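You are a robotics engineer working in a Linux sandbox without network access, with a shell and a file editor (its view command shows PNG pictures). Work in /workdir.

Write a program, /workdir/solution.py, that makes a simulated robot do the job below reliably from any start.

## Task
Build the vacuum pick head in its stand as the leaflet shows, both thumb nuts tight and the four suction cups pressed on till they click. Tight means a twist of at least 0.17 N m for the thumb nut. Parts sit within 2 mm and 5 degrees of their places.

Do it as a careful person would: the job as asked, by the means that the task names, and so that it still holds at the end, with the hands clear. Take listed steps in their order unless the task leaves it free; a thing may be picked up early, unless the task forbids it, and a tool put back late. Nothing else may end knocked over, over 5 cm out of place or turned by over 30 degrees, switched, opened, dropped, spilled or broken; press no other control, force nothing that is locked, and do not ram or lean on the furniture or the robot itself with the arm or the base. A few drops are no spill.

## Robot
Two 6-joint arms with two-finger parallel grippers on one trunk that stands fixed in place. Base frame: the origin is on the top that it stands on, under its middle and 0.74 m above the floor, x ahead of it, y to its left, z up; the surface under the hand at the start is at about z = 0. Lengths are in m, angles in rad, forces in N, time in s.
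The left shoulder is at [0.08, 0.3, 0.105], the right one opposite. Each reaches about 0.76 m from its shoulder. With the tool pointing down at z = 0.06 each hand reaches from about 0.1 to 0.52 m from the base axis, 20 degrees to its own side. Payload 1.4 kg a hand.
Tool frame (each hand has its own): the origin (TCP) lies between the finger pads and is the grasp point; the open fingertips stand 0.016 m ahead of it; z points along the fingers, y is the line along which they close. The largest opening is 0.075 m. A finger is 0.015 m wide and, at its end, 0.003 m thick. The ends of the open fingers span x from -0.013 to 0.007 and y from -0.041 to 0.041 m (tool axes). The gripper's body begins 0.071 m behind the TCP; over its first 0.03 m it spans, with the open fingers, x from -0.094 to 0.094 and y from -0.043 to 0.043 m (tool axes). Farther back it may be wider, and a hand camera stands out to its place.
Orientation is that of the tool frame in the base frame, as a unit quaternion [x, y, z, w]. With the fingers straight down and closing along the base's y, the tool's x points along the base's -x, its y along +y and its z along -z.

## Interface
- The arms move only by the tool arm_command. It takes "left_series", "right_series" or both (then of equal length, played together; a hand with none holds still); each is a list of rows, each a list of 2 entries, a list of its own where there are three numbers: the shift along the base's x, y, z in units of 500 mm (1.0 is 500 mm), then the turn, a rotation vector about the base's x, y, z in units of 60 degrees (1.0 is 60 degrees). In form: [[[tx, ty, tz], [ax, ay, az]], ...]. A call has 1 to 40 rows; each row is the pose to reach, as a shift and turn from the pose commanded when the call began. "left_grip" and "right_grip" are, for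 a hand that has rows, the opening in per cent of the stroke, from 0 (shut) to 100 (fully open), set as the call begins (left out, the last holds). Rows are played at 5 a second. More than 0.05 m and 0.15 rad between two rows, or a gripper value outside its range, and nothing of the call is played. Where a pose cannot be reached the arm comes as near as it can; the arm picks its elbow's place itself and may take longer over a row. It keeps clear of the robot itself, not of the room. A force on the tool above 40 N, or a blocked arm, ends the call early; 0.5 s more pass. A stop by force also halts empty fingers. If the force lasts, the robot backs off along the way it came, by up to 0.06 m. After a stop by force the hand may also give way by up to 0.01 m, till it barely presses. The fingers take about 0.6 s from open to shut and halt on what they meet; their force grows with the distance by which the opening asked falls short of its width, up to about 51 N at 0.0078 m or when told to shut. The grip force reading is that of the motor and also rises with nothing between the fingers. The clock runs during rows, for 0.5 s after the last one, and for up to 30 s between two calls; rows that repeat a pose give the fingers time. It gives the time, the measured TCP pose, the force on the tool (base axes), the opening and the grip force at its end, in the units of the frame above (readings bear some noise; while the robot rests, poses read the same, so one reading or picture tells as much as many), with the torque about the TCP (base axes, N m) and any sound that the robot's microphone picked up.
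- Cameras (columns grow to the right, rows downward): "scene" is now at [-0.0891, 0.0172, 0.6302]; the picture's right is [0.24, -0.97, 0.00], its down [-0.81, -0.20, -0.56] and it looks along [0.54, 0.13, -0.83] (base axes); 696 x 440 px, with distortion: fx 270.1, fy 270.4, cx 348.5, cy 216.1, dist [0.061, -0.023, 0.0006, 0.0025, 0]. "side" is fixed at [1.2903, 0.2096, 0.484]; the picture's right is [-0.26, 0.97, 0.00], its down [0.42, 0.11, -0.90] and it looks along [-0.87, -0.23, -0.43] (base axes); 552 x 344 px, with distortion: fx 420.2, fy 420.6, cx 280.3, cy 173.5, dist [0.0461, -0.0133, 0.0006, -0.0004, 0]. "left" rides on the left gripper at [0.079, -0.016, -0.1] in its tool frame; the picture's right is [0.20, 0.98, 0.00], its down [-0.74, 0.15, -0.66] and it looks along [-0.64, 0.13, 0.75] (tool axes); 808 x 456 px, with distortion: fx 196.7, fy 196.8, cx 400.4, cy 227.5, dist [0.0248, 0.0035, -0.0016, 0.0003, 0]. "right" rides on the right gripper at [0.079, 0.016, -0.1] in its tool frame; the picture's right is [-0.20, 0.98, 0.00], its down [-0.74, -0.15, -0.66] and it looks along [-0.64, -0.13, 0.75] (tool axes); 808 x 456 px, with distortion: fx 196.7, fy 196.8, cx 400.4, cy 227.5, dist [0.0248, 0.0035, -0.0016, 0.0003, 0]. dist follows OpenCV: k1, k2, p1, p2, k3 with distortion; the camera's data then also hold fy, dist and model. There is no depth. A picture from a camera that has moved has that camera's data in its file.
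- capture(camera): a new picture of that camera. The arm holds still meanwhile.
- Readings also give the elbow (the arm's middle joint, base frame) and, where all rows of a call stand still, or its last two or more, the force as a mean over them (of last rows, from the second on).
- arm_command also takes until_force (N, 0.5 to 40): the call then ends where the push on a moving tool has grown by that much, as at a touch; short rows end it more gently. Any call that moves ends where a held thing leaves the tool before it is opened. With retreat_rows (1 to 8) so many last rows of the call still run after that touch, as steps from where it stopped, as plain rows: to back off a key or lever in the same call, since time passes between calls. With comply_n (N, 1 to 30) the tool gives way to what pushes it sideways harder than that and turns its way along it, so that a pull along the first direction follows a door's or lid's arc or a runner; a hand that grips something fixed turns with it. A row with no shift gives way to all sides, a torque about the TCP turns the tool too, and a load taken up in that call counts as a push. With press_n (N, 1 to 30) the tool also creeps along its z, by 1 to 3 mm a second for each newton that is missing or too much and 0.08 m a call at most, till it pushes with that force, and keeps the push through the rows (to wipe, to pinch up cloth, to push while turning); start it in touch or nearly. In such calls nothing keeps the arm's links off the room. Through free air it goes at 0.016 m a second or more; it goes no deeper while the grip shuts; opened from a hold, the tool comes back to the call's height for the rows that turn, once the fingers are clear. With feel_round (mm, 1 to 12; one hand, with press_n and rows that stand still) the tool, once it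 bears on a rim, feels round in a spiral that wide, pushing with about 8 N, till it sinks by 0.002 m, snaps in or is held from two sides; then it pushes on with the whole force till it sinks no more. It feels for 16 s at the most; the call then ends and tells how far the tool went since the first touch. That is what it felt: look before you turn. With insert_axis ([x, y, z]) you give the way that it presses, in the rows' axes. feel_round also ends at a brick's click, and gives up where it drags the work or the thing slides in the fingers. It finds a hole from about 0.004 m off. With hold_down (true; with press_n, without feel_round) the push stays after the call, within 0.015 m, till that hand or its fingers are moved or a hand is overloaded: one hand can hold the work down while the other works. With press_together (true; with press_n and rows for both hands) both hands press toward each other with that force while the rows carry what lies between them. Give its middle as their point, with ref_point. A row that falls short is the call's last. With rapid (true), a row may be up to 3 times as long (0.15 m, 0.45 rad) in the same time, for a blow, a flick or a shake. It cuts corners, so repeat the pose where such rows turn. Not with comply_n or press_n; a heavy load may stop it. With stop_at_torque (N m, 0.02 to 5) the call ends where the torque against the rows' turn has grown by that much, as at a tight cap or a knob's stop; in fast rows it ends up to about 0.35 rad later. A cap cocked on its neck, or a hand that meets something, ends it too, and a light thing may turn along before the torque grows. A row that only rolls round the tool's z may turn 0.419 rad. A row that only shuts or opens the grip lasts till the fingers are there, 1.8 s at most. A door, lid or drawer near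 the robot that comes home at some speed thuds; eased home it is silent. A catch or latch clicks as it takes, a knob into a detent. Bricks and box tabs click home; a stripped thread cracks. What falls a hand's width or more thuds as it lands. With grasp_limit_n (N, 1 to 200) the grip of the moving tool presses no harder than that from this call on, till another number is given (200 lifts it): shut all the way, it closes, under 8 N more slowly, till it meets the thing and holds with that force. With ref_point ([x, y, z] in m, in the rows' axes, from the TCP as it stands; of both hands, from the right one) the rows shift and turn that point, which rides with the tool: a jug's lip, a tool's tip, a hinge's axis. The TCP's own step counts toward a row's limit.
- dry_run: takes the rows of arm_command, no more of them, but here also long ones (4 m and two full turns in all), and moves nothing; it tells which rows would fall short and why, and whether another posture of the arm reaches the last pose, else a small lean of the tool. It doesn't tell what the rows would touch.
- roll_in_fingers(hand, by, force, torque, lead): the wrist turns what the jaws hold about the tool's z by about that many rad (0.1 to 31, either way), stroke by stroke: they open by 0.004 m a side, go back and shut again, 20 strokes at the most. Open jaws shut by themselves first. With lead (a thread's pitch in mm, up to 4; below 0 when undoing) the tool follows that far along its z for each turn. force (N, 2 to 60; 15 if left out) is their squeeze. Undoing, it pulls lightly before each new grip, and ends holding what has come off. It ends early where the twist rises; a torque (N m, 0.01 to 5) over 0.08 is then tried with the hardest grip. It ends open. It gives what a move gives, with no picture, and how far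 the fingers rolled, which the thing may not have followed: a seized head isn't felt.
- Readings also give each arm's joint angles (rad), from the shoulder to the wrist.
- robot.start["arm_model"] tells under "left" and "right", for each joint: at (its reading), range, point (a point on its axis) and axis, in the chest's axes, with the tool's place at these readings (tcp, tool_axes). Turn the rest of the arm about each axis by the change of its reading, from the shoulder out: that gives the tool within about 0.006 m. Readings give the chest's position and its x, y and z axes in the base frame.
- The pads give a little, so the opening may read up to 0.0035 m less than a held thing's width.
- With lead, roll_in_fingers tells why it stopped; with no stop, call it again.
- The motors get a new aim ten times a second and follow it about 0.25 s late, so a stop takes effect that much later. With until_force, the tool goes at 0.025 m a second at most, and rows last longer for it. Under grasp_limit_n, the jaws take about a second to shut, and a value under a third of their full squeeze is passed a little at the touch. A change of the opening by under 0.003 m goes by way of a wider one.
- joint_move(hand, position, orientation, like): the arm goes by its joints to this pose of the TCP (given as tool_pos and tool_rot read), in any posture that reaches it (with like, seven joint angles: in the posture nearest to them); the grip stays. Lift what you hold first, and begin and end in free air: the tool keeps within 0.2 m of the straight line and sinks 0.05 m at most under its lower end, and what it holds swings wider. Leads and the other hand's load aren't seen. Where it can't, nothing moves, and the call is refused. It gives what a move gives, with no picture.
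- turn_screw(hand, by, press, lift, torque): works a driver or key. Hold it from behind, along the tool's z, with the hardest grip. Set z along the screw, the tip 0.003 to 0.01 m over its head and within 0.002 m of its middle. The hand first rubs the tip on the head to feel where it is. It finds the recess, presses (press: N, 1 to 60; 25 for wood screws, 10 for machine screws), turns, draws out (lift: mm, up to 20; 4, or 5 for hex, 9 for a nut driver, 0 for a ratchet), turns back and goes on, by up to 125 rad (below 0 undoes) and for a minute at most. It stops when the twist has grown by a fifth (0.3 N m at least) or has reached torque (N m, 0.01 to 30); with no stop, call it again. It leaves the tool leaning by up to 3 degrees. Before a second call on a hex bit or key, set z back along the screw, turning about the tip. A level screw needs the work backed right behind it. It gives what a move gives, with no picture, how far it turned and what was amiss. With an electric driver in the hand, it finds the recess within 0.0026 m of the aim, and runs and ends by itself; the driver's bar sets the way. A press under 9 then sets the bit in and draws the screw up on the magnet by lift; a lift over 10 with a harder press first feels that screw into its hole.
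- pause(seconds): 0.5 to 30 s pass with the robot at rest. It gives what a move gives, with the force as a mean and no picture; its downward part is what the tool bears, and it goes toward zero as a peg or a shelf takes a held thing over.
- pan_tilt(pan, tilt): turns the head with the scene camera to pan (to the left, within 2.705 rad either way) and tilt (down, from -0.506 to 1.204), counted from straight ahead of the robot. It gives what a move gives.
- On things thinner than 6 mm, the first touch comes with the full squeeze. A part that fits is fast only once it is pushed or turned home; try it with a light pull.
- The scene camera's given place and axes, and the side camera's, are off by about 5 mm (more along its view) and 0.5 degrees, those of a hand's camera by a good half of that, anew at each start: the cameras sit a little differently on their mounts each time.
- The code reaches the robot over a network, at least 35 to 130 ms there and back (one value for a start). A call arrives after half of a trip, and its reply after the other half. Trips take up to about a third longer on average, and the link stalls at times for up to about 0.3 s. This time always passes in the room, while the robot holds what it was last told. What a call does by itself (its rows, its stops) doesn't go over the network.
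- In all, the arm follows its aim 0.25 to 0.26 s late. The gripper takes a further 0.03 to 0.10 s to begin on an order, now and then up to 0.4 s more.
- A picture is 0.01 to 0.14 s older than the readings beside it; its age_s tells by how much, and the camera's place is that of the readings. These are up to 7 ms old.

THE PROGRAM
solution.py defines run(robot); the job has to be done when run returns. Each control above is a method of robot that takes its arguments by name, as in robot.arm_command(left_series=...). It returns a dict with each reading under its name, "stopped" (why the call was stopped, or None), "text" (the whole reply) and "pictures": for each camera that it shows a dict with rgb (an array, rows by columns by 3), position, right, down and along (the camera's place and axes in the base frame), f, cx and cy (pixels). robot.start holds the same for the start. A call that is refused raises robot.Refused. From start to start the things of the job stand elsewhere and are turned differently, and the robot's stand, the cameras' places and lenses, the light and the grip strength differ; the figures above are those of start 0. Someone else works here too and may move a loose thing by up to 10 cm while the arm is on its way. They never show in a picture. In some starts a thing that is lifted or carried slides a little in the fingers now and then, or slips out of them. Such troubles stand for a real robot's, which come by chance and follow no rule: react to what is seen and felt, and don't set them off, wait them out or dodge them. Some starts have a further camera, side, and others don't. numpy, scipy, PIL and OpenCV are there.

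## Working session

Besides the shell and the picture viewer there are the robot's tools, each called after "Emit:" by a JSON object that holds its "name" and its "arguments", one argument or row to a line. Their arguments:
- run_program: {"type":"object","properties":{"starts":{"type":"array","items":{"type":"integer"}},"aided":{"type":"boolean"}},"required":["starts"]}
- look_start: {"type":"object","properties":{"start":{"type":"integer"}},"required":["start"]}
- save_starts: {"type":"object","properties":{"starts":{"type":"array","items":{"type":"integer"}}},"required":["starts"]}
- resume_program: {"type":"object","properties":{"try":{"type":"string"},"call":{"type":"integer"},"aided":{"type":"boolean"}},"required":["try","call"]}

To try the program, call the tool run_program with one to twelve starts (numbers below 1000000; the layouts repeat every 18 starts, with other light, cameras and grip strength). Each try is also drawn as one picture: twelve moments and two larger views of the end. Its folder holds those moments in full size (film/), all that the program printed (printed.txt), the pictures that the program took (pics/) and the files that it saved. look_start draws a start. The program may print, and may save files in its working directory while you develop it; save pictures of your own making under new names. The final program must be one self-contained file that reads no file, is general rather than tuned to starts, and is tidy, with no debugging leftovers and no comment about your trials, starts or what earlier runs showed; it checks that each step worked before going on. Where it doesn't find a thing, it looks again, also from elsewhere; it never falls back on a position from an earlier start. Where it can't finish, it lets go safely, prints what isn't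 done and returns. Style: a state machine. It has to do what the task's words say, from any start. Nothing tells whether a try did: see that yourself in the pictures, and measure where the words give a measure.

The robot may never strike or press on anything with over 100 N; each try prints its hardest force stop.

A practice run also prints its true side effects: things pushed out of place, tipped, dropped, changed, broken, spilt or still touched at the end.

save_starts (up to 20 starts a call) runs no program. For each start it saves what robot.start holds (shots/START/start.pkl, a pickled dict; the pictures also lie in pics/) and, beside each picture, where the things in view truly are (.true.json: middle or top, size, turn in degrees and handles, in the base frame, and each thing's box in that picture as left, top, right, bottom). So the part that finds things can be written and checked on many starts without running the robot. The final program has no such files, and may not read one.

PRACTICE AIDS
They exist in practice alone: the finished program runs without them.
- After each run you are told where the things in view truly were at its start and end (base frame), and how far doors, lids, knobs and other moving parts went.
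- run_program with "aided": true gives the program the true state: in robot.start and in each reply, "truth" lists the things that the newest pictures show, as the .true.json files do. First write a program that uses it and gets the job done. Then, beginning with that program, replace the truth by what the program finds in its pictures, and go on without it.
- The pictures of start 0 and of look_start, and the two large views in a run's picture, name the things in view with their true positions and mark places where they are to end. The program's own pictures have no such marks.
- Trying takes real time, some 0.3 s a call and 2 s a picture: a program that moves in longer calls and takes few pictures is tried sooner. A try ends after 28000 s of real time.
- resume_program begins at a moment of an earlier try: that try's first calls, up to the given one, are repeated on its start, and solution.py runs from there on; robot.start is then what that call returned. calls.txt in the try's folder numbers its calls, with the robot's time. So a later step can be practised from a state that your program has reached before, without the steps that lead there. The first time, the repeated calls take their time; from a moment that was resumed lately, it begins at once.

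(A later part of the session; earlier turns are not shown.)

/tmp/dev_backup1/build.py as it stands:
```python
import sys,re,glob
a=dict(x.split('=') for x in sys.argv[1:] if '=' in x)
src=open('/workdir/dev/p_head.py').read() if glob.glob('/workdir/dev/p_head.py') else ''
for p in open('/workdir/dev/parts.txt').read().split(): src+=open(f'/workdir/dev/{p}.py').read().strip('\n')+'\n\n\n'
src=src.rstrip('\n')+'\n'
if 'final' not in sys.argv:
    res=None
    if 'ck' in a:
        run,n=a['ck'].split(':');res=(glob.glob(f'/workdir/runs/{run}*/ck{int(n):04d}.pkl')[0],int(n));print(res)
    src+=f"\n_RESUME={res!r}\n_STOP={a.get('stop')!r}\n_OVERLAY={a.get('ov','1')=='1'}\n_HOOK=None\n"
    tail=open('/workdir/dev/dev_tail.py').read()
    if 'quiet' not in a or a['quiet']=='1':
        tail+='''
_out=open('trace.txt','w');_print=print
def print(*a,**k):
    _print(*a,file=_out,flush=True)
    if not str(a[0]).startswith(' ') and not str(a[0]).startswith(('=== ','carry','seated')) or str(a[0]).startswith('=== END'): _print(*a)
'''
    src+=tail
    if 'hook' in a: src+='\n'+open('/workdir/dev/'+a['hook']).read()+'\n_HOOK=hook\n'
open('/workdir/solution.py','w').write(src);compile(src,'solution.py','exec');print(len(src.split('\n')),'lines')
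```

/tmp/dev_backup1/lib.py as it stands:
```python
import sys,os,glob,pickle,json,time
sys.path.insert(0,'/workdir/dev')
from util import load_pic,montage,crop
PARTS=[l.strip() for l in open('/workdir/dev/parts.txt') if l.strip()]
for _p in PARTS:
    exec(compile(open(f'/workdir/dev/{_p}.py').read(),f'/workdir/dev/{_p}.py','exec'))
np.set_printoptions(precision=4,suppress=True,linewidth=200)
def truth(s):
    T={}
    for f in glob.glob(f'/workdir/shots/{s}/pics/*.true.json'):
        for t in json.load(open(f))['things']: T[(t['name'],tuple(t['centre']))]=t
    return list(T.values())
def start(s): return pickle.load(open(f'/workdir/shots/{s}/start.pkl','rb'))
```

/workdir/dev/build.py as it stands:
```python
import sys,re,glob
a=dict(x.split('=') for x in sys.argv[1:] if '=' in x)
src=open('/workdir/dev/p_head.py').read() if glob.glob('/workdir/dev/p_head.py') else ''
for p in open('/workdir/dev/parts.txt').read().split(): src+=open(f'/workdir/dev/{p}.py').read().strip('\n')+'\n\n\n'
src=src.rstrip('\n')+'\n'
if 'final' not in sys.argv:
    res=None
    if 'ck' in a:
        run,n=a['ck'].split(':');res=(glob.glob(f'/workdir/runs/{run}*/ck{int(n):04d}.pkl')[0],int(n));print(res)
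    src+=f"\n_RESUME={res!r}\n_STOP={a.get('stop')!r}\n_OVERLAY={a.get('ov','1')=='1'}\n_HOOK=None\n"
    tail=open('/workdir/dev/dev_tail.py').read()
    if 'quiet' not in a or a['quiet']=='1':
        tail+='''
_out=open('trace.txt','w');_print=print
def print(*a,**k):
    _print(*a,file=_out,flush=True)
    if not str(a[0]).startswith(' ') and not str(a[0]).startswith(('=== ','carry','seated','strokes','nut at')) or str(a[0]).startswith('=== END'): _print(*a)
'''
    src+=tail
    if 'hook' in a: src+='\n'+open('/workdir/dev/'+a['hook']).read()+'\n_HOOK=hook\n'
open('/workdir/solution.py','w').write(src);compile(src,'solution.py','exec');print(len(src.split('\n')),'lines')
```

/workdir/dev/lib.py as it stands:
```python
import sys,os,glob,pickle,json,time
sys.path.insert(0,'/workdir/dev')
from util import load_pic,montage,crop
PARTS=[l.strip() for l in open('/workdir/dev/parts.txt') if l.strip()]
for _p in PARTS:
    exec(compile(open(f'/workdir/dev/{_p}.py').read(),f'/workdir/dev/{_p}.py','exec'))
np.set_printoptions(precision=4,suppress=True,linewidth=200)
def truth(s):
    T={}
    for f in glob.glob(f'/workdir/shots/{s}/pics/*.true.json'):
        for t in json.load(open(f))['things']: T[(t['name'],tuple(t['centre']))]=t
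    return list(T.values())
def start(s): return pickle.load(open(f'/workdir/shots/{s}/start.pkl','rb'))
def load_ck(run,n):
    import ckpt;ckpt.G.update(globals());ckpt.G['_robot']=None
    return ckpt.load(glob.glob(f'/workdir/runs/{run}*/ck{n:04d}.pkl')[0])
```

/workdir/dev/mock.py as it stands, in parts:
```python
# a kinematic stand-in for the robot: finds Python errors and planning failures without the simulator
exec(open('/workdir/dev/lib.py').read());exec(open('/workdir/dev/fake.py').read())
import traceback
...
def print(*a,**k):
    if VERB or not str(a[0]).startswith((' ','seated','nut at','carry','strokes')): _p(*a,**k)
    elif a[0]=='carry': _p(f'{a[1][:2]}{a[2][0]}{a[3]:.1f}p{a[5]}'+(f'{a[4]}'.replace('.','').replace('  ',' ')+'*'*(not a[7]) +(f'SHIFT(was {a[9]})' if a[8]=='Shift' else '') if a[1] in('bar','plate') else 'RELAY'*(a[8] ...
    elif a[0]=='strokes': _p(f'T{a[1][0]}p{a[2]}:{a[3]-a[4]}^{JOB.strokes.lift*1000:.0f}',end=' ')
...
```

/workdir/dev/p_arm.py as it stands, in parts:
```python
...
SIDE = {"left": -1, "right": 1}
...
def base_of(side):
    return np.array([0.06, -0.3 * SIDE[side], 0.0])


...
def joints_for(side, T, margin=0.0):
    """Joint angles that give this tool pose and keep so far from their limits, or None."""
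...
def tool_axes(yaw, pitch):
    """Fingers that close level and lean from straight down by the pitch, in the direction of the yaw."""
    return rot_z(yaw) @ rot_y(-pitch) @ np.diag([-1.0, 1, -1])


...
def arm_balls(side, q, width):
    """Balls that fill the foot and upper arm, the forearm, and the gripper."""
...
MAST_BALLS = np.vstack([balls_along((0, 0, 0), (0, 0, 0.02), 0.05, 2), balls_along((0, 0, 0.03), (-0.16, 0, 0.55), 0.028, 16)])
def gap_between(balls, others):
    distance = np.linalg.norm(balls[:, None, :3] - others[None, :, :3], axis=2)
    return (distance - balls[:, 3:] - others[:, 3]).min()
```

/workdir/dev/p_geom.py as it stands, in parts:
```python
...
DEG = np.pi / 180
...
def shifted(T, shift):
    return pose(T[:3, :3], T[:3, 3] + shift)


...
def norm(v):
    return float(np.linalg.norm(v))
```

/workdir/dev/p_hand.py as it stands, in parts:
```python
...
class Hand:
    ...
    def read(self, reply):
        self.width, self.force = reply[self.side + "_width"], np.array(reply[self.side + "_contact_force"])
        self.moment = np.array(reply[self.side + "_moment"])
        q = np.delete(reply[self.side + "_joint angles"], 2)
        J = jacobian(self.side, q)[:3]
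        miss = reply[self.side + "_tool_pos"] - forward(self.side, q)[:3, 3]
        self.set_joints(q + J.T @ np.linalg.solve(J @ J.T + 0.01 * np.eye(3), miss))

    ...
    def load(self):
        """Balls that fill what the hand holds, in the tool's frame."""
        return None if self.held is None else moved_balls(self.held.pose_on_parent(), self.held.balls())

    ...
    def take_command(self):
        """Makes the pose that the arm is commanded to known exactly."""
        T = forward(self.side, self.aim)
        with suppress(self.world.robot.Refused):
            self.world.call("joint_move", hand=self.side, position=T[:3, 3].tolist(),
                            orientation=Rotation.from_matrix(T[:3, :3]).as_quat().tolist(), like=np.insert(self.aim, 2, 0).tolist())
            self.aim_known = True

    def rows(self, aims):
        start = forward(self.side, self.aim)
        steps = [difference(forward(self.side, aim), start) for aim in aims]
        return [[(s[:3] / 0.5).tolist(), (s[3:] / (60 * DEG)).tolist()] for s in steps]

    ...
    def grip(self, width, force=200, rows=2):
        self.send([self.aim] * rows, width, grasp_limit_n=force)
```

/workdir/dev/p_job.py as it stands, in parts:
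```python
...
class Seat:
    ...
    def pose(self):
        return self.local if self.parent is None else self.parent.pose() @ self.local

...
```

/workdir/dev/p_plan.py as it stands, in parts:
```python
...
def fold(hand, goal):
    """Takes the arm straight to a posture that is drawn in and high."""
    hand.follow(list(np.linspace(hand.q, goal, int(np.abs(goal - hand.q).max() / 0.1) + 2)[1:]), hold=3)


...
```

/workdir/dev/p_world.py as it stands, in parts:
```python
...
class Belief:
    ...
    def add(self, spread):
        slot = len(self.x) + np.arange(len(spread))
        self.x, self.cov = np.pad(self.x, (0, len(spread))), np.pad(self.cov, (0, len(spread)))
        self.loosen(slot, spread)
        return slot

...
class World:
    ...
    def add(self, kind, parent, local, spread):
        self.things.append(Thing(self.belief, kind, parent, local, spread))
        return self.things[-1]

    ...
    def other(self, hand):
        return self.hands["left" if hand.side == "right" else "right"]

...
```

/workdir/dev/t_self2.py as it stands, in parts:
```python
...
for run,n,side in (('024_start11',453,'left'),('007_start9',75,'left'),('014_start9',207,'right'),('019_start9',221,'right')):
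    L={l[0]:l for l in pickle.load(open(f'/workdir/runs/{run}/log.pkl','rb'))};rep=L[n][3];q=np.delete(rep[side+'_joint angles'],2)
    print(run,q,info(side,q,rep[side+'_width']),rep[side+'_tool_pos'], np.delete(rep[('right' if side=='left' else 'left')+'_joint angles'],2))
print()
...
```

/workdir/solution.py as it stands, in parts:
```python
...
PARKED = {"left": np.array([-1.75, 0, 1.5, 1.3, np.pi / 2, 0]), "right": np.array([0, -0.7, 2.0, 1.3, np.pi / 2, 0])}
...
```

```bash
sort -k2 -n -t' ' /tmp/mem.log | tail -2; cd /workdir/dev; grep -v "miss\[" ../runs/025_start186/trace.txt | sed 's/dq\[[^]]*\] //; s/ x\[[^]]*\]//; s/ cpu.*//' | cut -c1-190 | sed -n '18,95p'
```

```text
02:53:50 1645 2341 0.95
02:51:50 1646 2340 0.80
  #11 t45 r n33 p[523.3 59.3 128.7] lag[3 15 -2 -8 9 10] F[-8 -7 -4] w75.4
  #12 LOOK r True sup0.83 z1.9 jump[-5.3 -2.8 -1.9][0.8 2.5 -1.2] st0.8
      sees stand s0.84 at[517.5 58.0 0.0] up[0.0 0.0] yaw1.1
=== choose #12 t45 real108
carry bar right 9.99 [-48.   0.  10.] 68 4.7 True Carry 10.0
=== approach #12 t45 real113
  #13 t55 r n15 p[702.4 -83.5 120.6] lag[-2 20 22 -21 6 10] F[0 0 2] w48.1
  #14 LOOK r True sup0.85 z3.5 jump[1.3 0.2 -0.7][0.0 -0.1 -0.6] ba0.8
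      sees bar s0.82 at[783.0 -70.1 34.0] up[0.0 0.0] yaw8.8 true[785 -73 45] yaw-171.0 tilt0 err[-2.0 2.9 0.0]
  #15 t57 r n5 p[709.7 -81.7 84.9] lag[-3 19 -20 -19 10 13] F[-10 -4 0] w48.1
  #16 LOOK r True sup0.82 z2.5 jump[-0.1 -0.5 -0.7][0.0 0.0 -0.0] ba0.9 ba0.9
      sees bar s0.95 at[783.5 -70.9 34.0] up[0.0 0.0] yaw8.8 true[785 -73 45] yaw-171.0 tilt0 err[-1.5 2.1 0.0]
  #17 t58 r n2 p[712.7 -81.5 89.3] lag[-1 16 -7 -25 13 -14] F[-6 -2 1] w48.1
      nudge[-3.6 -0.4 -4.9] -> [-0.3 0.3 0.4] [0.1 -0.4 -0.2]
  #18 t60 r n7 p[725.0 -77.6 56.7] lag[-5 24 -18 -11 -4 -11] F[-13 -5 1] w48.1
  #19 LOOK r True sup0.86 z3.8 jump[-0.1 -0.6 -0.8][-0.2 -0.1 0.2] ba0.8 ba0.9
      sees bar s0.92 at[782.6 -71.5 34.0] up[0.0 0.0] yaw8.9 true[785 -73 45] yaw-171.0 tilt0 err[-2.4 1.5 0.0]
  #20 t62 r n2 p[725.5 -80.6 55.9] lag[-3 16 -7 17 11 12] F[-5 -2 1] w48.1
      nudge[0.3 2.5 1.0] -> [0.9 -0.1 1.0] [-0.3 -0.3 -0.2]
=== take #20 t62 real143
  #21 t63 r n4 p[725.6 -80.6 55.9] lag[-3 16 -6 17 12 12] F[-5 -1 0] w35.9 {'grasp_limit_n': 200}
  #22 LOOK r True sup0.84 z3.1 jump[0.2 -0.2 0.0][0.2 -0.1 -0.1] ba0.8 ba0.8
      sees bar s0.82 at[782.9 -72.0 34.0] up[0.0 0.0] yaw8.9 true[785 -73 45] yaw-171.0 tilt0 err[-2.1 1.0 0.0]
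  #23 t66 r n8 p[709.1 -85.8 86.2] lag[1 -41 -18 -94 3 10] F[8 4 -4] w35.9
  #24 LOOK r True sup0.82 z3.4 jump[-2.0 -1.5 -2.6][-0.1 0.5 -0.1] ba0.8 ba1.0
      held bar s0.96 at[762.3 -79.7 57.8] up[3.6 0.6] yaw8.1 true[767 -79 68] yaw-172.0 tilt3 err[-4.0 -0.5 0.7]
=== bring #24 t66 real157
  #25 t72 r n21 p[457.4 49.3 107.5] lag[-0 -11 -16 -140 14 1] F[1 1 -1] w35.9
  #26 LOOK r True sup0.84 z8.4 jump[-3.9 0.9 -5.3][-0.7 0.2 0.4] st0.8 ba0.8
      held bar s0.82 at[503.9 72.1 74.9] up[5.3 3.0] yaw24.0 true[509 75 84] yaw-156.0 tilt7 err[-4.1 -2.3 1.8]
  #27 t76 r n12 p[452.4 75.9 101.9] lag[-12 -6 0 -79 120 -1] F[0 3 -0] w35.9
  #28 LOOK r True sup0.76 z6.3 jump[-1.4 5.0 -0.3][0.5 -0.1 0.7] st1.0 ba0.7
      held bar s0.73 at[507.7 89.6 57.6] up[20.8 -3.0] yaw7.2 true[506 89 69] yaw-172.0 tilt23 err[5.7 -0.0 -1.2]
  #29 t78 r n6 p[438.9 78.1 117.7] lag[-29 32 12 -32 61 -52] F[-2 1 6] w35.9
  #30 LOOK r True sup0.65 z5.8 jump[-1.2 1.4 -0.7][0.0 -0.0 0.2] ba0.6
      held bar s0.63 at[495.4 88.5 77.7] up[18.8 -5.6] yaw7.0 true[495 86 93] yaw-172.0 tilt20 err[4.0 1.4 -4.9]
=== insert #30 t78 real190
  #31 t81 r n2 p[436.7 96.8 122.3] lag[-70 125 40 50 -11 -79] F[-13 1 24] w35.1
      nudge[-15.0 22.2 47.3 -25.5 43.0 -9.8] -> [-15.0 37.0 50.8 -21.6 51.9 4.9] [-3.8 14.6 5.3]
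  #32 LOOK r False sup0.50 z4.2 jump[-0.3 0.7 -0.0][-0.0 -0.0 0.1] ba0.5
      held bar s0.47 at[497.0 101.1 86.8] up[14.3 4.5] yaw5.0 true[488 100 93] yaw-176.0 tilt28 err[11.8 1.9 4.4]
insert: the bar isn't where it was thought to be
=== recover #32 t81 real198
  #33 t84 r n8 p[437.4 101.1 131.0] lag[-7 -58 -25 -56 -10 -23] F[0 3 -9] w35.5
  #34 LOOK r False sup0.42 z2.7 jump[-0.3 0.3 -0.1][-0.0 0.0 0.0] ba0.4
      held bar s0.40 at[497.0 103.0 94.1] up[15.5 7.4] yaw4.1 true[482 97 84] yaw179.0 tilt42 err[18.0 7.4 20.6]
recover: the bar isn't where it was thought to be
=== recover #34 t84 real210
  #35 t86 r n6 p[437.9 99.0 154.9] lag[-6 -62 -39 -63 -24 -13] F[-1 1 -10] w35.5
  #36 LOOK r True sup0.91 z4.3 jump[-0.0 -0.0 -0.2][0.0 0.0 0.0] ba0.9
      held bar s0.91 at[473.4 94.3 101.3] up[36.6 9.5] yaw-1.8 true[484 93 107] yaw178.0 tilt42 err[-3.6 3.1 2.6]
=== bring #36 t86 real219
bring: the bar can't be brought to its seat as it is held
=== recover #36 t86 real219
  #37 t89 r n6 p[439.2 95.0 178.3] lag[-6 -55 -47 -68 -28 -6] F[-2 -0 -8] w35.5
  #38 LOOK r True sup0.90 z0.5 jump[0.1 0.1 -0.2][0.0 -0.0 -0.0] ba0.9
      held bar s0.90 at[474.0 89.1 124.6] up[36.9 10.0] yaw-3.0 true[485 88 130] yaw176.0 tilt43 err[-3.9 3.0 2.8]
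=== bring #38 t89 real229
bring: the bar can't be brought to its seat as it is held
=== recover #38 t89 real229
  #39 LOOK r True sup0.93 z0.5 jump[0.0 0.1 0.1][0.0 -0.0 0.0] ba0.9
      held bar s0.93 at[474.1 89.2 124.6] up[37.3 10.0] yaw-3.1 true[485 88 130] yaw176.0 tilt43 err[-3.8 3.1 2.8]
=== bring #39 t89 real233
bring: the bar can't be brought to its seat as it is held
=== recover #39 t89 real233
  #40 LOOK r True sup0.91 z0.3 jump[0.0 0.0 0.1][0.0 -0.0 0.0] ba0.9
      held bar s0.91 at[473.9 89.2 124.7] up[37.5 10.1] yaw-3.1 true[485 88 130] yaw176.0 tilt43 err[-3.9 3.2 2.8]
=== bring #40 t89 real238
bring: the bar can't be brought to its seat as it is held
=== recover #40 t89 real238
  #41 LOOK r True sup0.90 z0.1 jump[-0.0 -0.0 0.1][0.0 -0.0 0.0] ba0.9
      held bar s0.90 at[473.9 89.2 124.8] up[37.6 10.1] yaw-3.1 true[485 88 131] yaw176.0 tilt43 err[-3.9 3.2 1.9]
=== bring #41 t89 real243
bring: the bar can't be brought to its seat as it is held
=== recover #41 t89 real243
  #42 LOOK r True sup0.90 z0.1 jump[0.0 0.0 0.1][0.0 -0.0 0.0] ba0.9
      held bar s0.90 at[473.9 89.3 124.9] up[37.5 10.1] yaw-3.0 true[485 88 131] yaw176.0 tilt43 err[-3.9 3.2 2.0]
=== bring #42 t89 real247
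```

View /workdir/runs/025_start186/film.png

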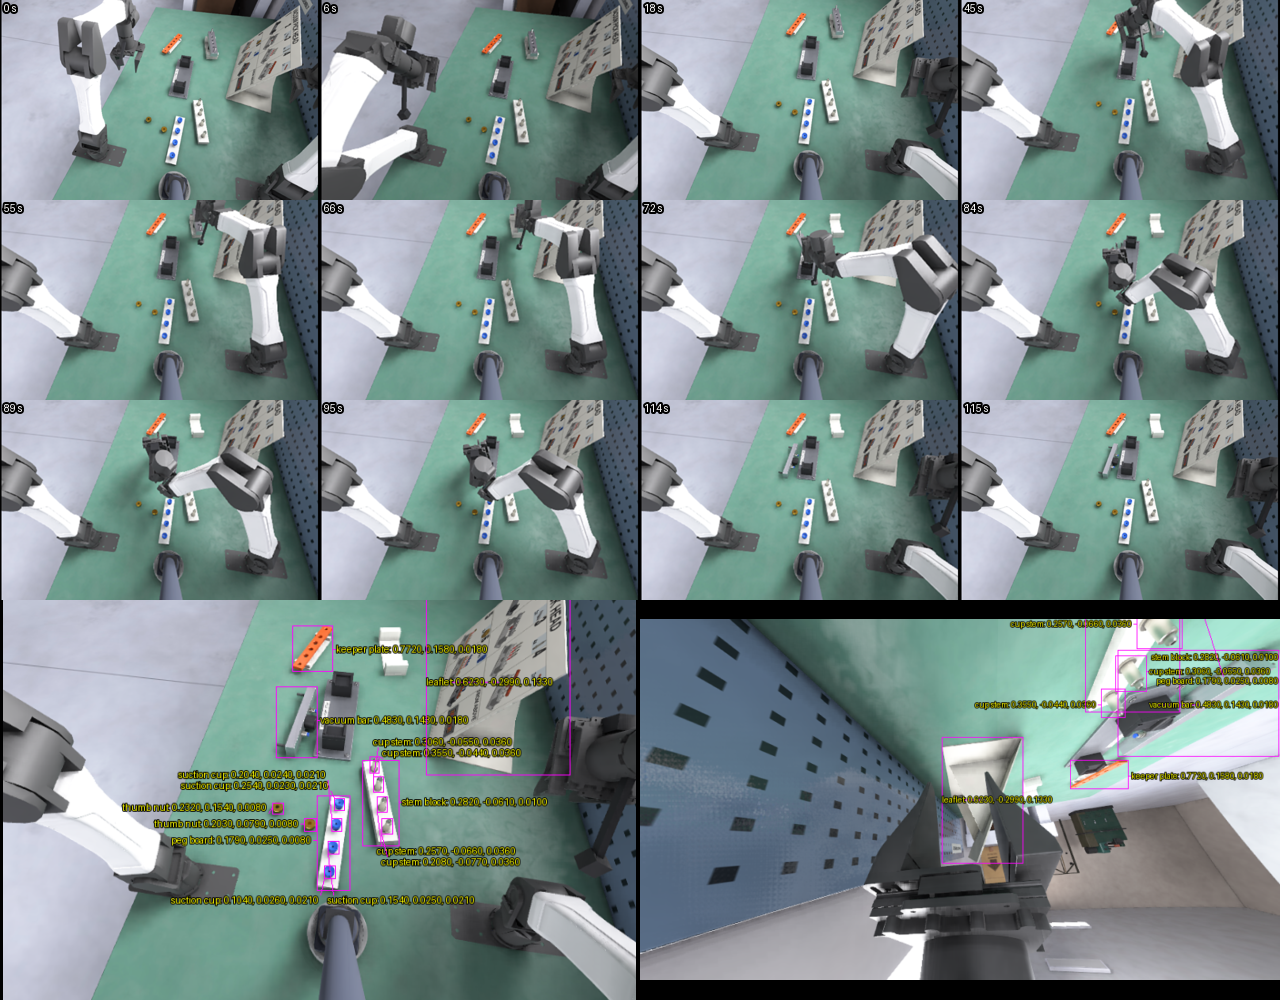

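```bash
cd /workdir/dev; cat > st.sh <<'E'
#!/bin/bash
# st.sh RUN FROMCALL NLINES [width]
grep -v "miss\[" /workdir/runs/$1*/trace.txt | sed 's/dq\[[^]]*\] //; s/ x\[[^]]*\]//; s/ cpu.*//; s/; the commanded pose.*//; s/approached as far as the arm can//; s/{.grasp_limit_n.: \([0-9]*\)}/g\1/; s/ real[0-9]*//' | awk -v n=$2 -v m=$3 '$0 ~ "#"n" " && !s {s=NR} s && NR<s+m' | cut -c1-${4:-150}
E
chmod +x st.sh; for s in 187 189 194 182; do echo "--- $s"; grep -E "^carry nut|robot's body|out of reach|^approach:" ../runs/025_start$s/trace.txt | sed 's/.*as the arm can//' | cut -c1-130 | head -14; done; grep -n "^  nut" ../runs/025_start194/trace.txt | head -30
```

```text
--- 187
carry nut right 3.72 [0. 0. 6.] 50 1.0 True Carry 4.3
carry nut right 3.7 [0. 0. 6.] 50 1.0 True Carry 4.2
: row 1 (row 1: the arm would meet the robot's body; short by 0.006 m and 0.0 rad)"]
approach: the arm can't get there
carry nut left 4.02 [0. 0. 6.] -15 0.7 True Carry 4.5
: row 1 (row 1: the arm would meet the robot's body; short by 0.005 m and 0.035 rad)"]
approach: the arm can't get there
carry nut right 4.06 [0. 0. 6.] 50 1.0 True Carry 4.5
: row 37 (row 37: the arm can't take that pose from this posture; short by 0.021 m and 0.052 rad)"]
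approach: the arm can't get there
carry nut right 4.15 [0. 0. 6.] 50 1.0 True Carry 4.5
: row 1 (row 1: the arm would meet the robot's body; short by 0.003 m and 0.0 rad)"]
approach: the arm can't get there
carry nut right 4.29 [0. 0. 6.] 50 1.0 True Carry 4.5
--- 189
carry nut right 1.8 [0. 0. 6.] 10 0.0 True Carry 1.8
carry nut left 3.29 [0. 0. 6.] 40 0.8 True Carry 3.3
: row 17 (row 17: the arm would meet the robot's body; short by 0.004 m and 0.0 rad)"]
approach: the arm can't get there
carry nut left 3.4 [0. 0. 6.] 30 0.5 True Carry 3.4
: row 3 (row 3: the arm would meet the robot's body; short by 0.007 m and 0.0 rad)"]
approach: the arm can't get there
carry nut left 3.41 [0. 0. 6.] -10 0.5 True Carry 3.4
: row 3 (row 3: the arm would meet the robot's body; short by 0.034 m and 0.052 rad)"]
approach: the arm can't get there
carry nut left 3.56 [0. 0. 6.] 25 0.4 True Carry 3.6
: row 16 (row 16: the arm would meet the robot's body; short by 0.008 m and 0.017 rad)"]
approach: the arm can't get there
carry nut left 3.68 [0. 0. 6.] 45 0.9 True Carry 3.7
--- 194
carry nut left 2.67 [0. 0. 6.] 35 0.7 True Carry 4.5
: row 3 (row 3: the arm would meet the robot's body; short by 0.005 m and 0.0 rad)"]
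approach: the arm can't get there
carry nut left 2.99 [0. 0. 6.] 45 0.9 True Carry 4.4
approach: the nut isn't where it was thought to be
carry nut left 3.17 [0. 0. 6.] 40 0.8 True Carry 4.4
approach: the nut isn't where it was thought to be
carry nut left 3.31 [0. 0. 6.] 40 0.8 True Carry 4.4
approach: the nut isn't where it was thought to be
carry nut right 3.31 [0. 0. 6.] -25 0.9 True Carry 4.4
approach: the nut isn't where it was thought to be
carry nut left 3.52 [0. 0. 6.] 30 0.5 True Carry 4.4
approach: the nut isn't where it was thought to be
carry nut left 3.53 [0. 0. 6.] 45 0.9 True Carry 4.4
--- 182
carry nut left 1.85 [0. 0. 6.] 10 0.0 True Carry 3.6
carry nut right 5.66 [0. 0. 6.] 45 0.9 True Relay 6.5
carry nut right 5.71 [0. 0. 6.] 45 0.9 True Relay 6.4
: row 1 (row 1: the arm would meet the robot's body; short by 0.009 m and 0.017 rad)"]
approach: the arm can't get there
carry nut left 6.15 [0. 0. 6.] -25 0.9 True Carry 6.2
12:  nut 1.67 [ 0.176 -0.284] 0
13:  nut 1.52 [ 0.093 -0.172] 0
448:  nut 1.66 [ 0.169 -0.295] 0
449:  nut 1.56 [ 0.086 -0.181] 0
469:  nut 1.67 [ 0.169 -0.295] 0
470:  nut 1.18 [ 0.072 -0.248] 0
472:  nut 0.85 [0.527 0.401] 0
474:  nut 0.98 [-0.112 -0.323] 0
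477:  nut 0.93 [ 0.237 -0.296] 0
479:  nut 0.98 [-0.095  0.746] 0
496:  nut 1.67 [ 0.169 -0.295] 0
497:  nut 1.17 [ 0.072 -0.248] 0
499:  nut 0.87 [0.525 0.418] 0
501:  nut 0.74 [-0.102 -0.333] 0
504:  nut 0.89 [ 0.518 -0.437] 0
506:  nut 0.96 [0.245 0.745] 0
523:  nut 1.67 [ 0.169 -0.295] 0
524:  nut 1.18 [ 0.072 -0.248] 0
526:  nut 0.86 [0.529 0.402] 0
528:  nut 1.01 [-0.112 -0.325] 0
531:  nut 0.89 [ 0.521 -0.435] 0
533:  nut 1.01 [-0.101  0.696] 0
549:  nut 1.67 [ 0.169 -0.295] 0
550:  nut 1.17 [ 0.072 -0.248] 0
552:  nut 0.88 [ 0.327 -0.105] 0
554:  nut 0.96 [-0.107 -0.323] 0
557:  nut 0.93 [ 0.238 -0.296] 0
559:  nut 0.96 [0.231 0.733] 0
576:  nut 1.67 [ 0.169 -0.295] 0
577:  nut 1.18 [ 0.072 -0.248] 0
```

View /workdir/runs/025_start194/film.png

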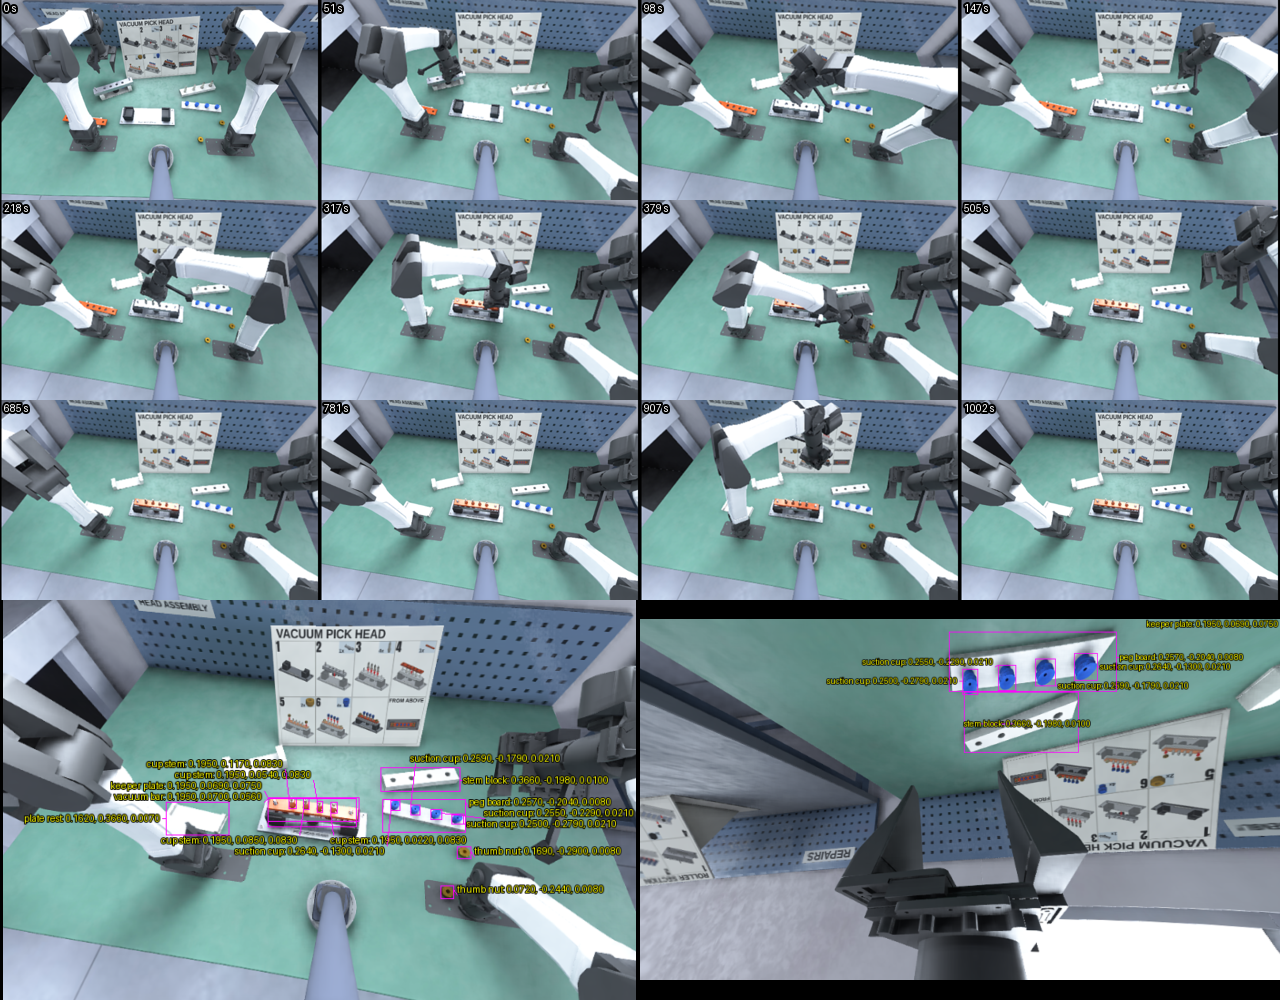

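```bash
cd /workdir/dev; cat > t_self3.py <<'E'
exec(open('/workdir/dev/lib.py').read())
import re
def near(A,B):
    d=np.linalg.norm(A[:,None,:3]-B[None,:,:3],axis=2)-A[:,3:]-B[:,3];i,j=np.unravel_index(d.argmin(),d.shape);return f'{d.min()*1000:4.0f}({i},{j})'
for d in sorted(glob.glob('/workdir/runs/025_*')):
    for n,name,k,rep in pickle.load(open(d+'/log.pkl','rb')):
        if 'out of reach' in rep['text']:
            m=re.search(r'(left|right) hand out of reach[^\n]*',rep['text']);side=m.group(1);o='left' if side=='right' else 'right'
            q=np.delete(rep[side+'_joint angles'],2);qo=np.delete(rep[o+'_joint angles'],2)
            u,f,g=arm_balls(side,q,rep[side+'_width']);O=np.vstack(arm_balls(o,qo,rep[o+'_width']))
            print(d[-3:],n,side[0],q.round(2),(np.array(rep[side+'_tool_pos'])*1000).round(),'own',near(g,u),'mast g',near(g,MAST_BALLS),'f',near(f,MAST_BALLS),'oth',near(g,O),len(k[side+'_series']),re.sub(r'.*\(row','',m.group(0))[:4],'body' in m.group(0),m.group(0)[-24:-1])
E
python3 t_self3.py; ./st.sh 025_start194 225 1 >/dev/null; grep -n -A14 "^carry nut" ../runs/025_start194/trace.txt | head -34 | grep -v "miss\[" | sed 's/dq\[[^]]*\] //; s/ x\[[^]]*\]//; s/ cpu.*//' | cut -c1-140
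```

```text
182 308 r [ 1.37  0.61  1.32  0.53  1.03 -0.68] [107. 242.  90.] own  233(52,9) mast g  161(58,1) f  123(3,8) oth   19(2,2) 5  1:  True y 0.009 m and 0.017 rad
187 240 r [ 1.4   0.35  1.79  0.2   1.11 -0.43] [ 87. 191.  84.] own  244(52,9) mast g   92(58,1) f  111(5,8) oth   52(3,2) 5  1:  True  by 0.006 m and 0.0 rad
187 248 l [ 0.82 -0.2   2.35  1.22  1.43  0.45] [106. 188.  58.] own   40(30,3) mast g  145(5,1) f  218(9,5) oth  380(52,69) 5  1:  True y 0.005 m and 0.035 rad
187 256 r [ 0.66 -0.62  1.1   1.14  0.67 -1.23] [ 101. -135.  541.] own  200(52,9) mast g  215(36,16) f  303(9,16) oth  422(0,10) 40  37: False y 0.021 m and 0.052 rad
187 265 r [ 1.34  0.48  1.56  0.51  0.85 -0.81] [ 89. 192.  85.] own  233(52,9) mast g  134(30,1) f  131(3,8) oth   46(3,2) 6  1:  True  by 0.003 m and 0.0 rad
187 276 r [ 1.44  0.3   1.88  0.07  1.25 -0.26] [ 85. 191.  84.] own  244(52,8) mast g   68(58,1) f   96(5,8) oth   54(3,2) 6  2:  True  by 0.006 m and 0.0 rad
187 287 r [1.67 0.44 1.58 0.46 2.14 0.71] [ 75. 198.  90.] own  235(52,9) mast g   68(58,4) f   37(5,9) oth   35(2,2) 6  2:  True  by 0.006 m and 0.0 rad
187 295 l [ 1.46 -0.24  2.3   1.32  1.36  0.32] [ 24. 188.  82.] own   37(58,5) mast g   72(40,4) f  113(9,7) oth  328(40,2) 20  8:  True y 0.007 m and 0.052 rad
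187 306 r [1.7  0.62 1.26 0.87 2.31 1.14] [ 75. 202.  88.] own  216(52,9) mast g   98(52,7) f   29(3,9) oth   31(8,2) 6  2:  True  by 0.007 m and 0.0 rad
187 314 r [ 1.44 -0.83  1.49  0.57  2.17  0.16] [ 166. -168.  545.] own  232(52,9) mast g  234(58,12) f  302(9,15) oth  464(58,10) 40  31: False y 0.008 m and 0.017 rad
187 321 l [ 1.69 -0.26  2.32  1.18  1.62 -0.61] [ 77. 160.  64.] own   37(58,4) mast g   54(38,4) f   79(9,7) oth  313(38,2) 21  14: True by 0.008 m and 0.07 rad
189 285 l [ 1.52  0.44  1.52  0.62  1.16 -0.56] [  41. -176.   88.] own  229(52,9) mast g   89(58,1) f   85(4,9) oth   38(36,5) 20  17: True  by 0.004 m and 0.0 rad
189 296 l [1.66 0.56 1.38 0.78 1.82 0.45] [  37. -174.   62.] own  222(52,9) mast g   26(58,4) f   39(4,9) oth   22(40,5) 6  3:  True  by 0.007 m and 0.0 rad
189 307 l [1.47 0.72 1.09 1.29 1.38 1.88] [  36. -174.   77.] own  189(52,9) mast g  111(14,1) f   95(2,9) oth   29(58,6) 6  3:  True y 0.034 m and 0.052 rad
189 316 l [ 1.56  0.7   1.07  1.16  1.15 -1.14] [  36. -176.   78.] own  199(52,9) mast g  111(46,5) f   73(3,9) oth   27(38,5) 21  16: True y 0.008 m and 0.017 rad
189 325 l [ 1.5   0.32  1.78  0.33  1.11 -0.55] [  38. -172.   83.] own  239(52,8) mast g   71(58,1) f   83(5,8) oth   56(36,5) 20  15: True y 0.017 m and 0.035 rad
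189 336 l [1.39 0.65 1.26 1.12 1.12 1.82] [  37. -177.   88.] own  200(52,9) mast g  115(26,1) f  117(2,8) oth   44(58,6) 6  1:  True y 0.013 m and 0.017 rad
189 347 l [ 1.44  0.61  1.26  0.96  0.81 -1.18] [  39. -181.   85.] own  211(52,9) mast g  118(31,1) f  106(3,9) oth   41(36,5) 6  1:  True y 0.009 m and 0.017 rad
189 356 l [1.56 0.49 1.43 0.74 1.73 0.24] [  81. -167.   76.] own  224(52,9) mast g   33(58,4) f   73(4,9) oth   35(37,4) 18  11: True  by 0.005 m and 0.0 rad
189 366 r [ 1.39 -0.07  2.23  1.37  1.38  0.42] [  33. -180.   81.] own   46(23,3) mast g   75(36,1) f  109(9,6) oth  316(40,2) 6  1:  True y 0.007 m and 0.017 rad
189 376 l [ 1.45  0.51  1.45  0.73  0.89 -0.95] [  40. -179.   84.] own  223(52,9) mast g  111(49,4) f  103(3,9) oth   42(36,5) 6  1:  True y 0.012 m and 0.017 rad
194 214 l [ 1.48  0.45  1.59  0.53  1.47 -0.21] [  96. -174.   61.] own  233(52,9) mast g   68(58,1) f   93(4,9) oth   43(37,4) 6  3:  True  by 0.005 m and 0.0 rad
194 362 l [ 1.63  0.76  0.97  1.35  1.67 -1.86] [  88. -182.   82.] own  184(52,9) mast g   85(40,5) f   49(2,9) oth   40(47,4) 22  18: True y 0.016 m and 0.017 rad
433:carry nut left 2.67 [0. 0. 6.] 35 0.7 True Carry 4.5
434-=== approach #211 t327 real813
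435-  #212 t336 l n15 p[84.6 -175.7 82.7] lag[3 21 6 -9 -1 11] F[1 -1 3] w36.6
436-  #213 LOOK l True sup0.86 z4.1 jump[1.8 -0.6 -0.8][0.3 0.0 0.0] nu0.9
437-      sees nut s0.94 at[85.1 -181.1 -0.0] up[0.0 0.0] yaw-0.4 true[85 -177 8] yaw4.0 tilt0 err[0.1 -4.1 0.0]
438-  #214 arm_command !! None ["left hand out of reach, approached as far as the arm can: row 3 (row 3: the arm would meet the robot's body
439-approach: the arm can't get there
440-=== recover #214 t338 real828
441-=== withdraw #215 t338 real829
442-  #216 t339 l n1 p[85.4 -177.7 58.0] lag[1 0 -3 6 0 3] F[0 -2 -0] w36.6
443-  #217 t340 l n2 p[85.4 -177.7 57.9] lag[1 0 -3 6 0 3] F[1 -1 0] w36.6 {'grasp_limit_n': 200}
444-  #218 t342 l n8 p[85.0 -176.7 97.0] lag[-3 -21 -21 13 -10 -9] F[-1 0 -5] w36.6
445-=== survey #218 t342 real833
446-  #220 t356 l n60 p[8.0 605.2 197.2] lag[1 17 -16 -1 7 6] F[-1 -3 -1] w36.6
447-  board 1.66 [ 0.258 -0.209] 84
--
451:carry nut left 2.99 [0. 0. 6.] 45 0.9 True Carry 4.4
452-=== approach #221 t356 real864
453-  #223 t379 l n59 p[83.5 -174.1 85.2] lag[-2 26 5 -14 -10 -4] F[-0 -0 3] w36.6
454-  #224 LOOK l True sup0.84 z2.0 jump[-0.2 -0.3 -1.1][0.2 -0.2 -0.3] nu1.0
455-      sees nut s0.97 at[85.5 -180.8 0.0] up[0.0 0.0] yaw-0.0 true[85 -177 8] yaw4.0 tilt0 err[0.5 -3.8 0.0]
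456-  #225 t381 l n6 p[89.3 -175.4 38.6] lag[-4 13 15 -15 11 12] F[-1 -0 3] w36.6
458-  #226 LOOK l False sup0.77 z4.5 jump[0.7 -0.9 0.7][-0.1 -0.0 0.1] nu0.5
459-      sees nut s0.48 at[85.5 -180.8 0.0] up[0.0 0.0] yaw-0.0 true[72 -244 8] yaw14.0 tilt0 err[13.5 63.2 0.0]
460-approach: the nut isn't where it was thought to be
461-=== recover #226 t381 real897
462-=== withdraw #226 t381 real897
463-  #227 t383 l n1 p[89.8 -175.4 38.4] lag[-3 12 5 -9 8 7] F[0 2 0] w36.6
464-  #228 t384 l n2 p[90.1 -175.4 38.4] lag[-4 12 5 -9 6 7] F[-0 3 2] w36.6 {'grasp_limit_n': 200}
465-  #229 t386 l n8 p[89.8 -173.3 76.2] lag[-4 -19 -24 17 -6 -5] F[-2 1 -4] w36.6
--
481:carry nut left 3.17 [0. 0. 6.] 40 0.8 True Carry 4.4
482-=== approach #242 t433 real971
```

```bash
cd /workdir/dev; python3 - <<'E'
import pickle
D=pickle.load(open('../runs/018_start9/dry.pkl','rb'))
seen=set();import re
for q,qs,t in D:
    k=re.sub(r'[-\d.]+','N',t)
    if k not in seen and len(seen)<7: seen.add(k);print(repr(t[:700]));print()
E
grep -h "out of reach" ../runs/025_start187/trace.txt | cut -c1-420 | sed -n '3p;9p'; ./st.sh 025_start187 254 8
```

```text
'every row is in reach'

"left hand would fall short: row 7 (row 7: the arm would meet the robot's body; short by 0.009 m and 0.0 rad; no clear posture reaches the last pose from here; it does with the tool turned by [0.192, 0.175, -0.052] rad about the base axes)"

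"left hand would fall short: row 6, 7 (row 6: the arm would meet the robot's body; short by 0.023 m and 0.035 rad; another posture of the arm reaches the last pose)"

"left hand would fall short: row 7 (row 7: the arm would meet the robot's body; short by 0.025 m and 0.0 rad; no clear posture reaches the last pose from here)"

'left hand would fall short: row 6, 7 (row 6: the arm would meet the other arm; short by 0.067 m and 0.157 rad; no clear posture reaches the last pose from here; it does with the tool turned by [-0.105, 0.244, -0.017] rad about the base axes)'

'left hand would fall short: row 5, 6, 7 (row 5: the arm would meet the other arm; short by 0.052 m and 0.244 rad; no clear posture reaches the last pose from here)'

'left hand would fall short: row 6 (row 6: the arm would meet the other arm; short by 0.005 m and 0.017 rad; another posture of the arm reaches the last pose)'

  #256 arm_command !! None ["right hand out of reach, approached as far as the arm can: row 37 (row 37: the arm can't take that pose from this posture; short by 0.021 m and 0.052 rad)"]
  #314 arm_command !! None ["right hand out of reach, approached as far as the arm can: row 31 (row 31: the arm can't take that pose from this posture; short by 0.008 m and 0.017 rad)"]
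  #254 t442 l n46 p[-0.6 603.9 194.9] lag[-1 -21 13 -15 -10 -4] F[-0 6 4] w36.4
  board 1.85 [0.134 0.11 ] 42
  nut 1.59 [-0.012  0.223] 0
  nut 1.44 [0.095 0.19 ] 0
=== choose #255 t442
carry nut right 4.06 [0. 0. 6.] 50 1.0 True Carry 4.5
=== approach #255 t442
  #256 arm_command !! None ["right hand out of reach, : row 37 (row 37: the arm can't take that pose from this posture; short by 0.021 m and 0.052 rad
```

```bash
cd /workdir/dev; cat > h_dry2.py <<'E'
def hook(job, state):
    import os
    w = job.world; rng = np.random.default_rng(int.from_bytes(os.urandom(4), 'little')); dry = []
    side = 'left' if rng.random() < .6 else 'right'; h = w.hands[side]; o = w.other(h); s = SIDE[side]
    for hand in w.hands.values(): hand.take_command()
    for hand in w.hands.values(): fold(hand, np.r_[hand.q[0], PARKED['right'][1:]])
    fold(o, PARKED[o.side]); fold(h, np.array([0.8, -0.2, 1.3, 1.0, 1.57, 0])); h.grip(0.036)
    O = np.vstack(arm_balls(o.side, o.q, o.width))
    def gaps(q):
        up, fo, gr = arm_balls(side, q, h.width); m = np.vstack([fo, gr])
        return min(gap_between(gr, up) - .05, gap_between(m, MAST_BALLS) - .03, gap_between(m, O) - .06)
    t0 = _time.time()
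    while _time.time() - t0 < 400:
        kind = rng.choice(3, p=(.45, .35, .2)); centre = [base_of(o.side), base_of(side), np.zeros(3)][kind]
        a = rng.uniform(-np.pi, np.pi); r = rng.uniform(*[(0.04, 0.13), (0.08, 0.17), (0.05, 0.12)][kind])
        p = centre + np.r_[r * np.cos(a), r * np.sin(a), rng.uniform(0.012, 0.05)]
        if kind < 2 and abs(p[1]) > 0.36: continue
        out = p - base_of(side); yaw = np.arctan2(out[1], out[0])
        T = pose(tool_axes(yaw + rng.uniform(-2, 2), rng.uniform(-35, 70) * DEG), p); q = joints_for(side, T, 0.05)
        if q is None or gaps(q) > 0.0: continue
        for _ in range(12):
            d = rng.normal(0, 0.6, 3) + np.r_[np.cos(a), np.sin(a), 0.5]; d[2] = abs(d[2]) * (rng.random() < .6); d *= rng.uniform(0.05, 0.12) / norm(d)
            qs = joints_for(side, shifted(T, d), 0.05)
            if qs is not None and gaps(qs) > 0.005: break
        else: continue
        path = list(np.linspace(h.aim, qs, 9)[1:])
        if min(gaps(x) for x in path) < 0.0: continue
        line = [joints_for(side, shifted(T, d * t), 0.02) for t in np.linspace(1, 0, 33)[1:]]
        if any(x is None for x in line): continue
        try: txt = w.robot.r.dry_run(**{side + '_series': h.rows(path + line)})['text']
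        except Exception as e: txt = 'EXC ' + str(e)
        dry.append((side, np.array(path + line), txt, o.q, h.width))
    print(len(dry)); _pickle.dump(dry, open('dry2.pkl', 'wb'))
    return None
E
python3 build.py hook=h_dry2.py
```

```text
2285 lines
```

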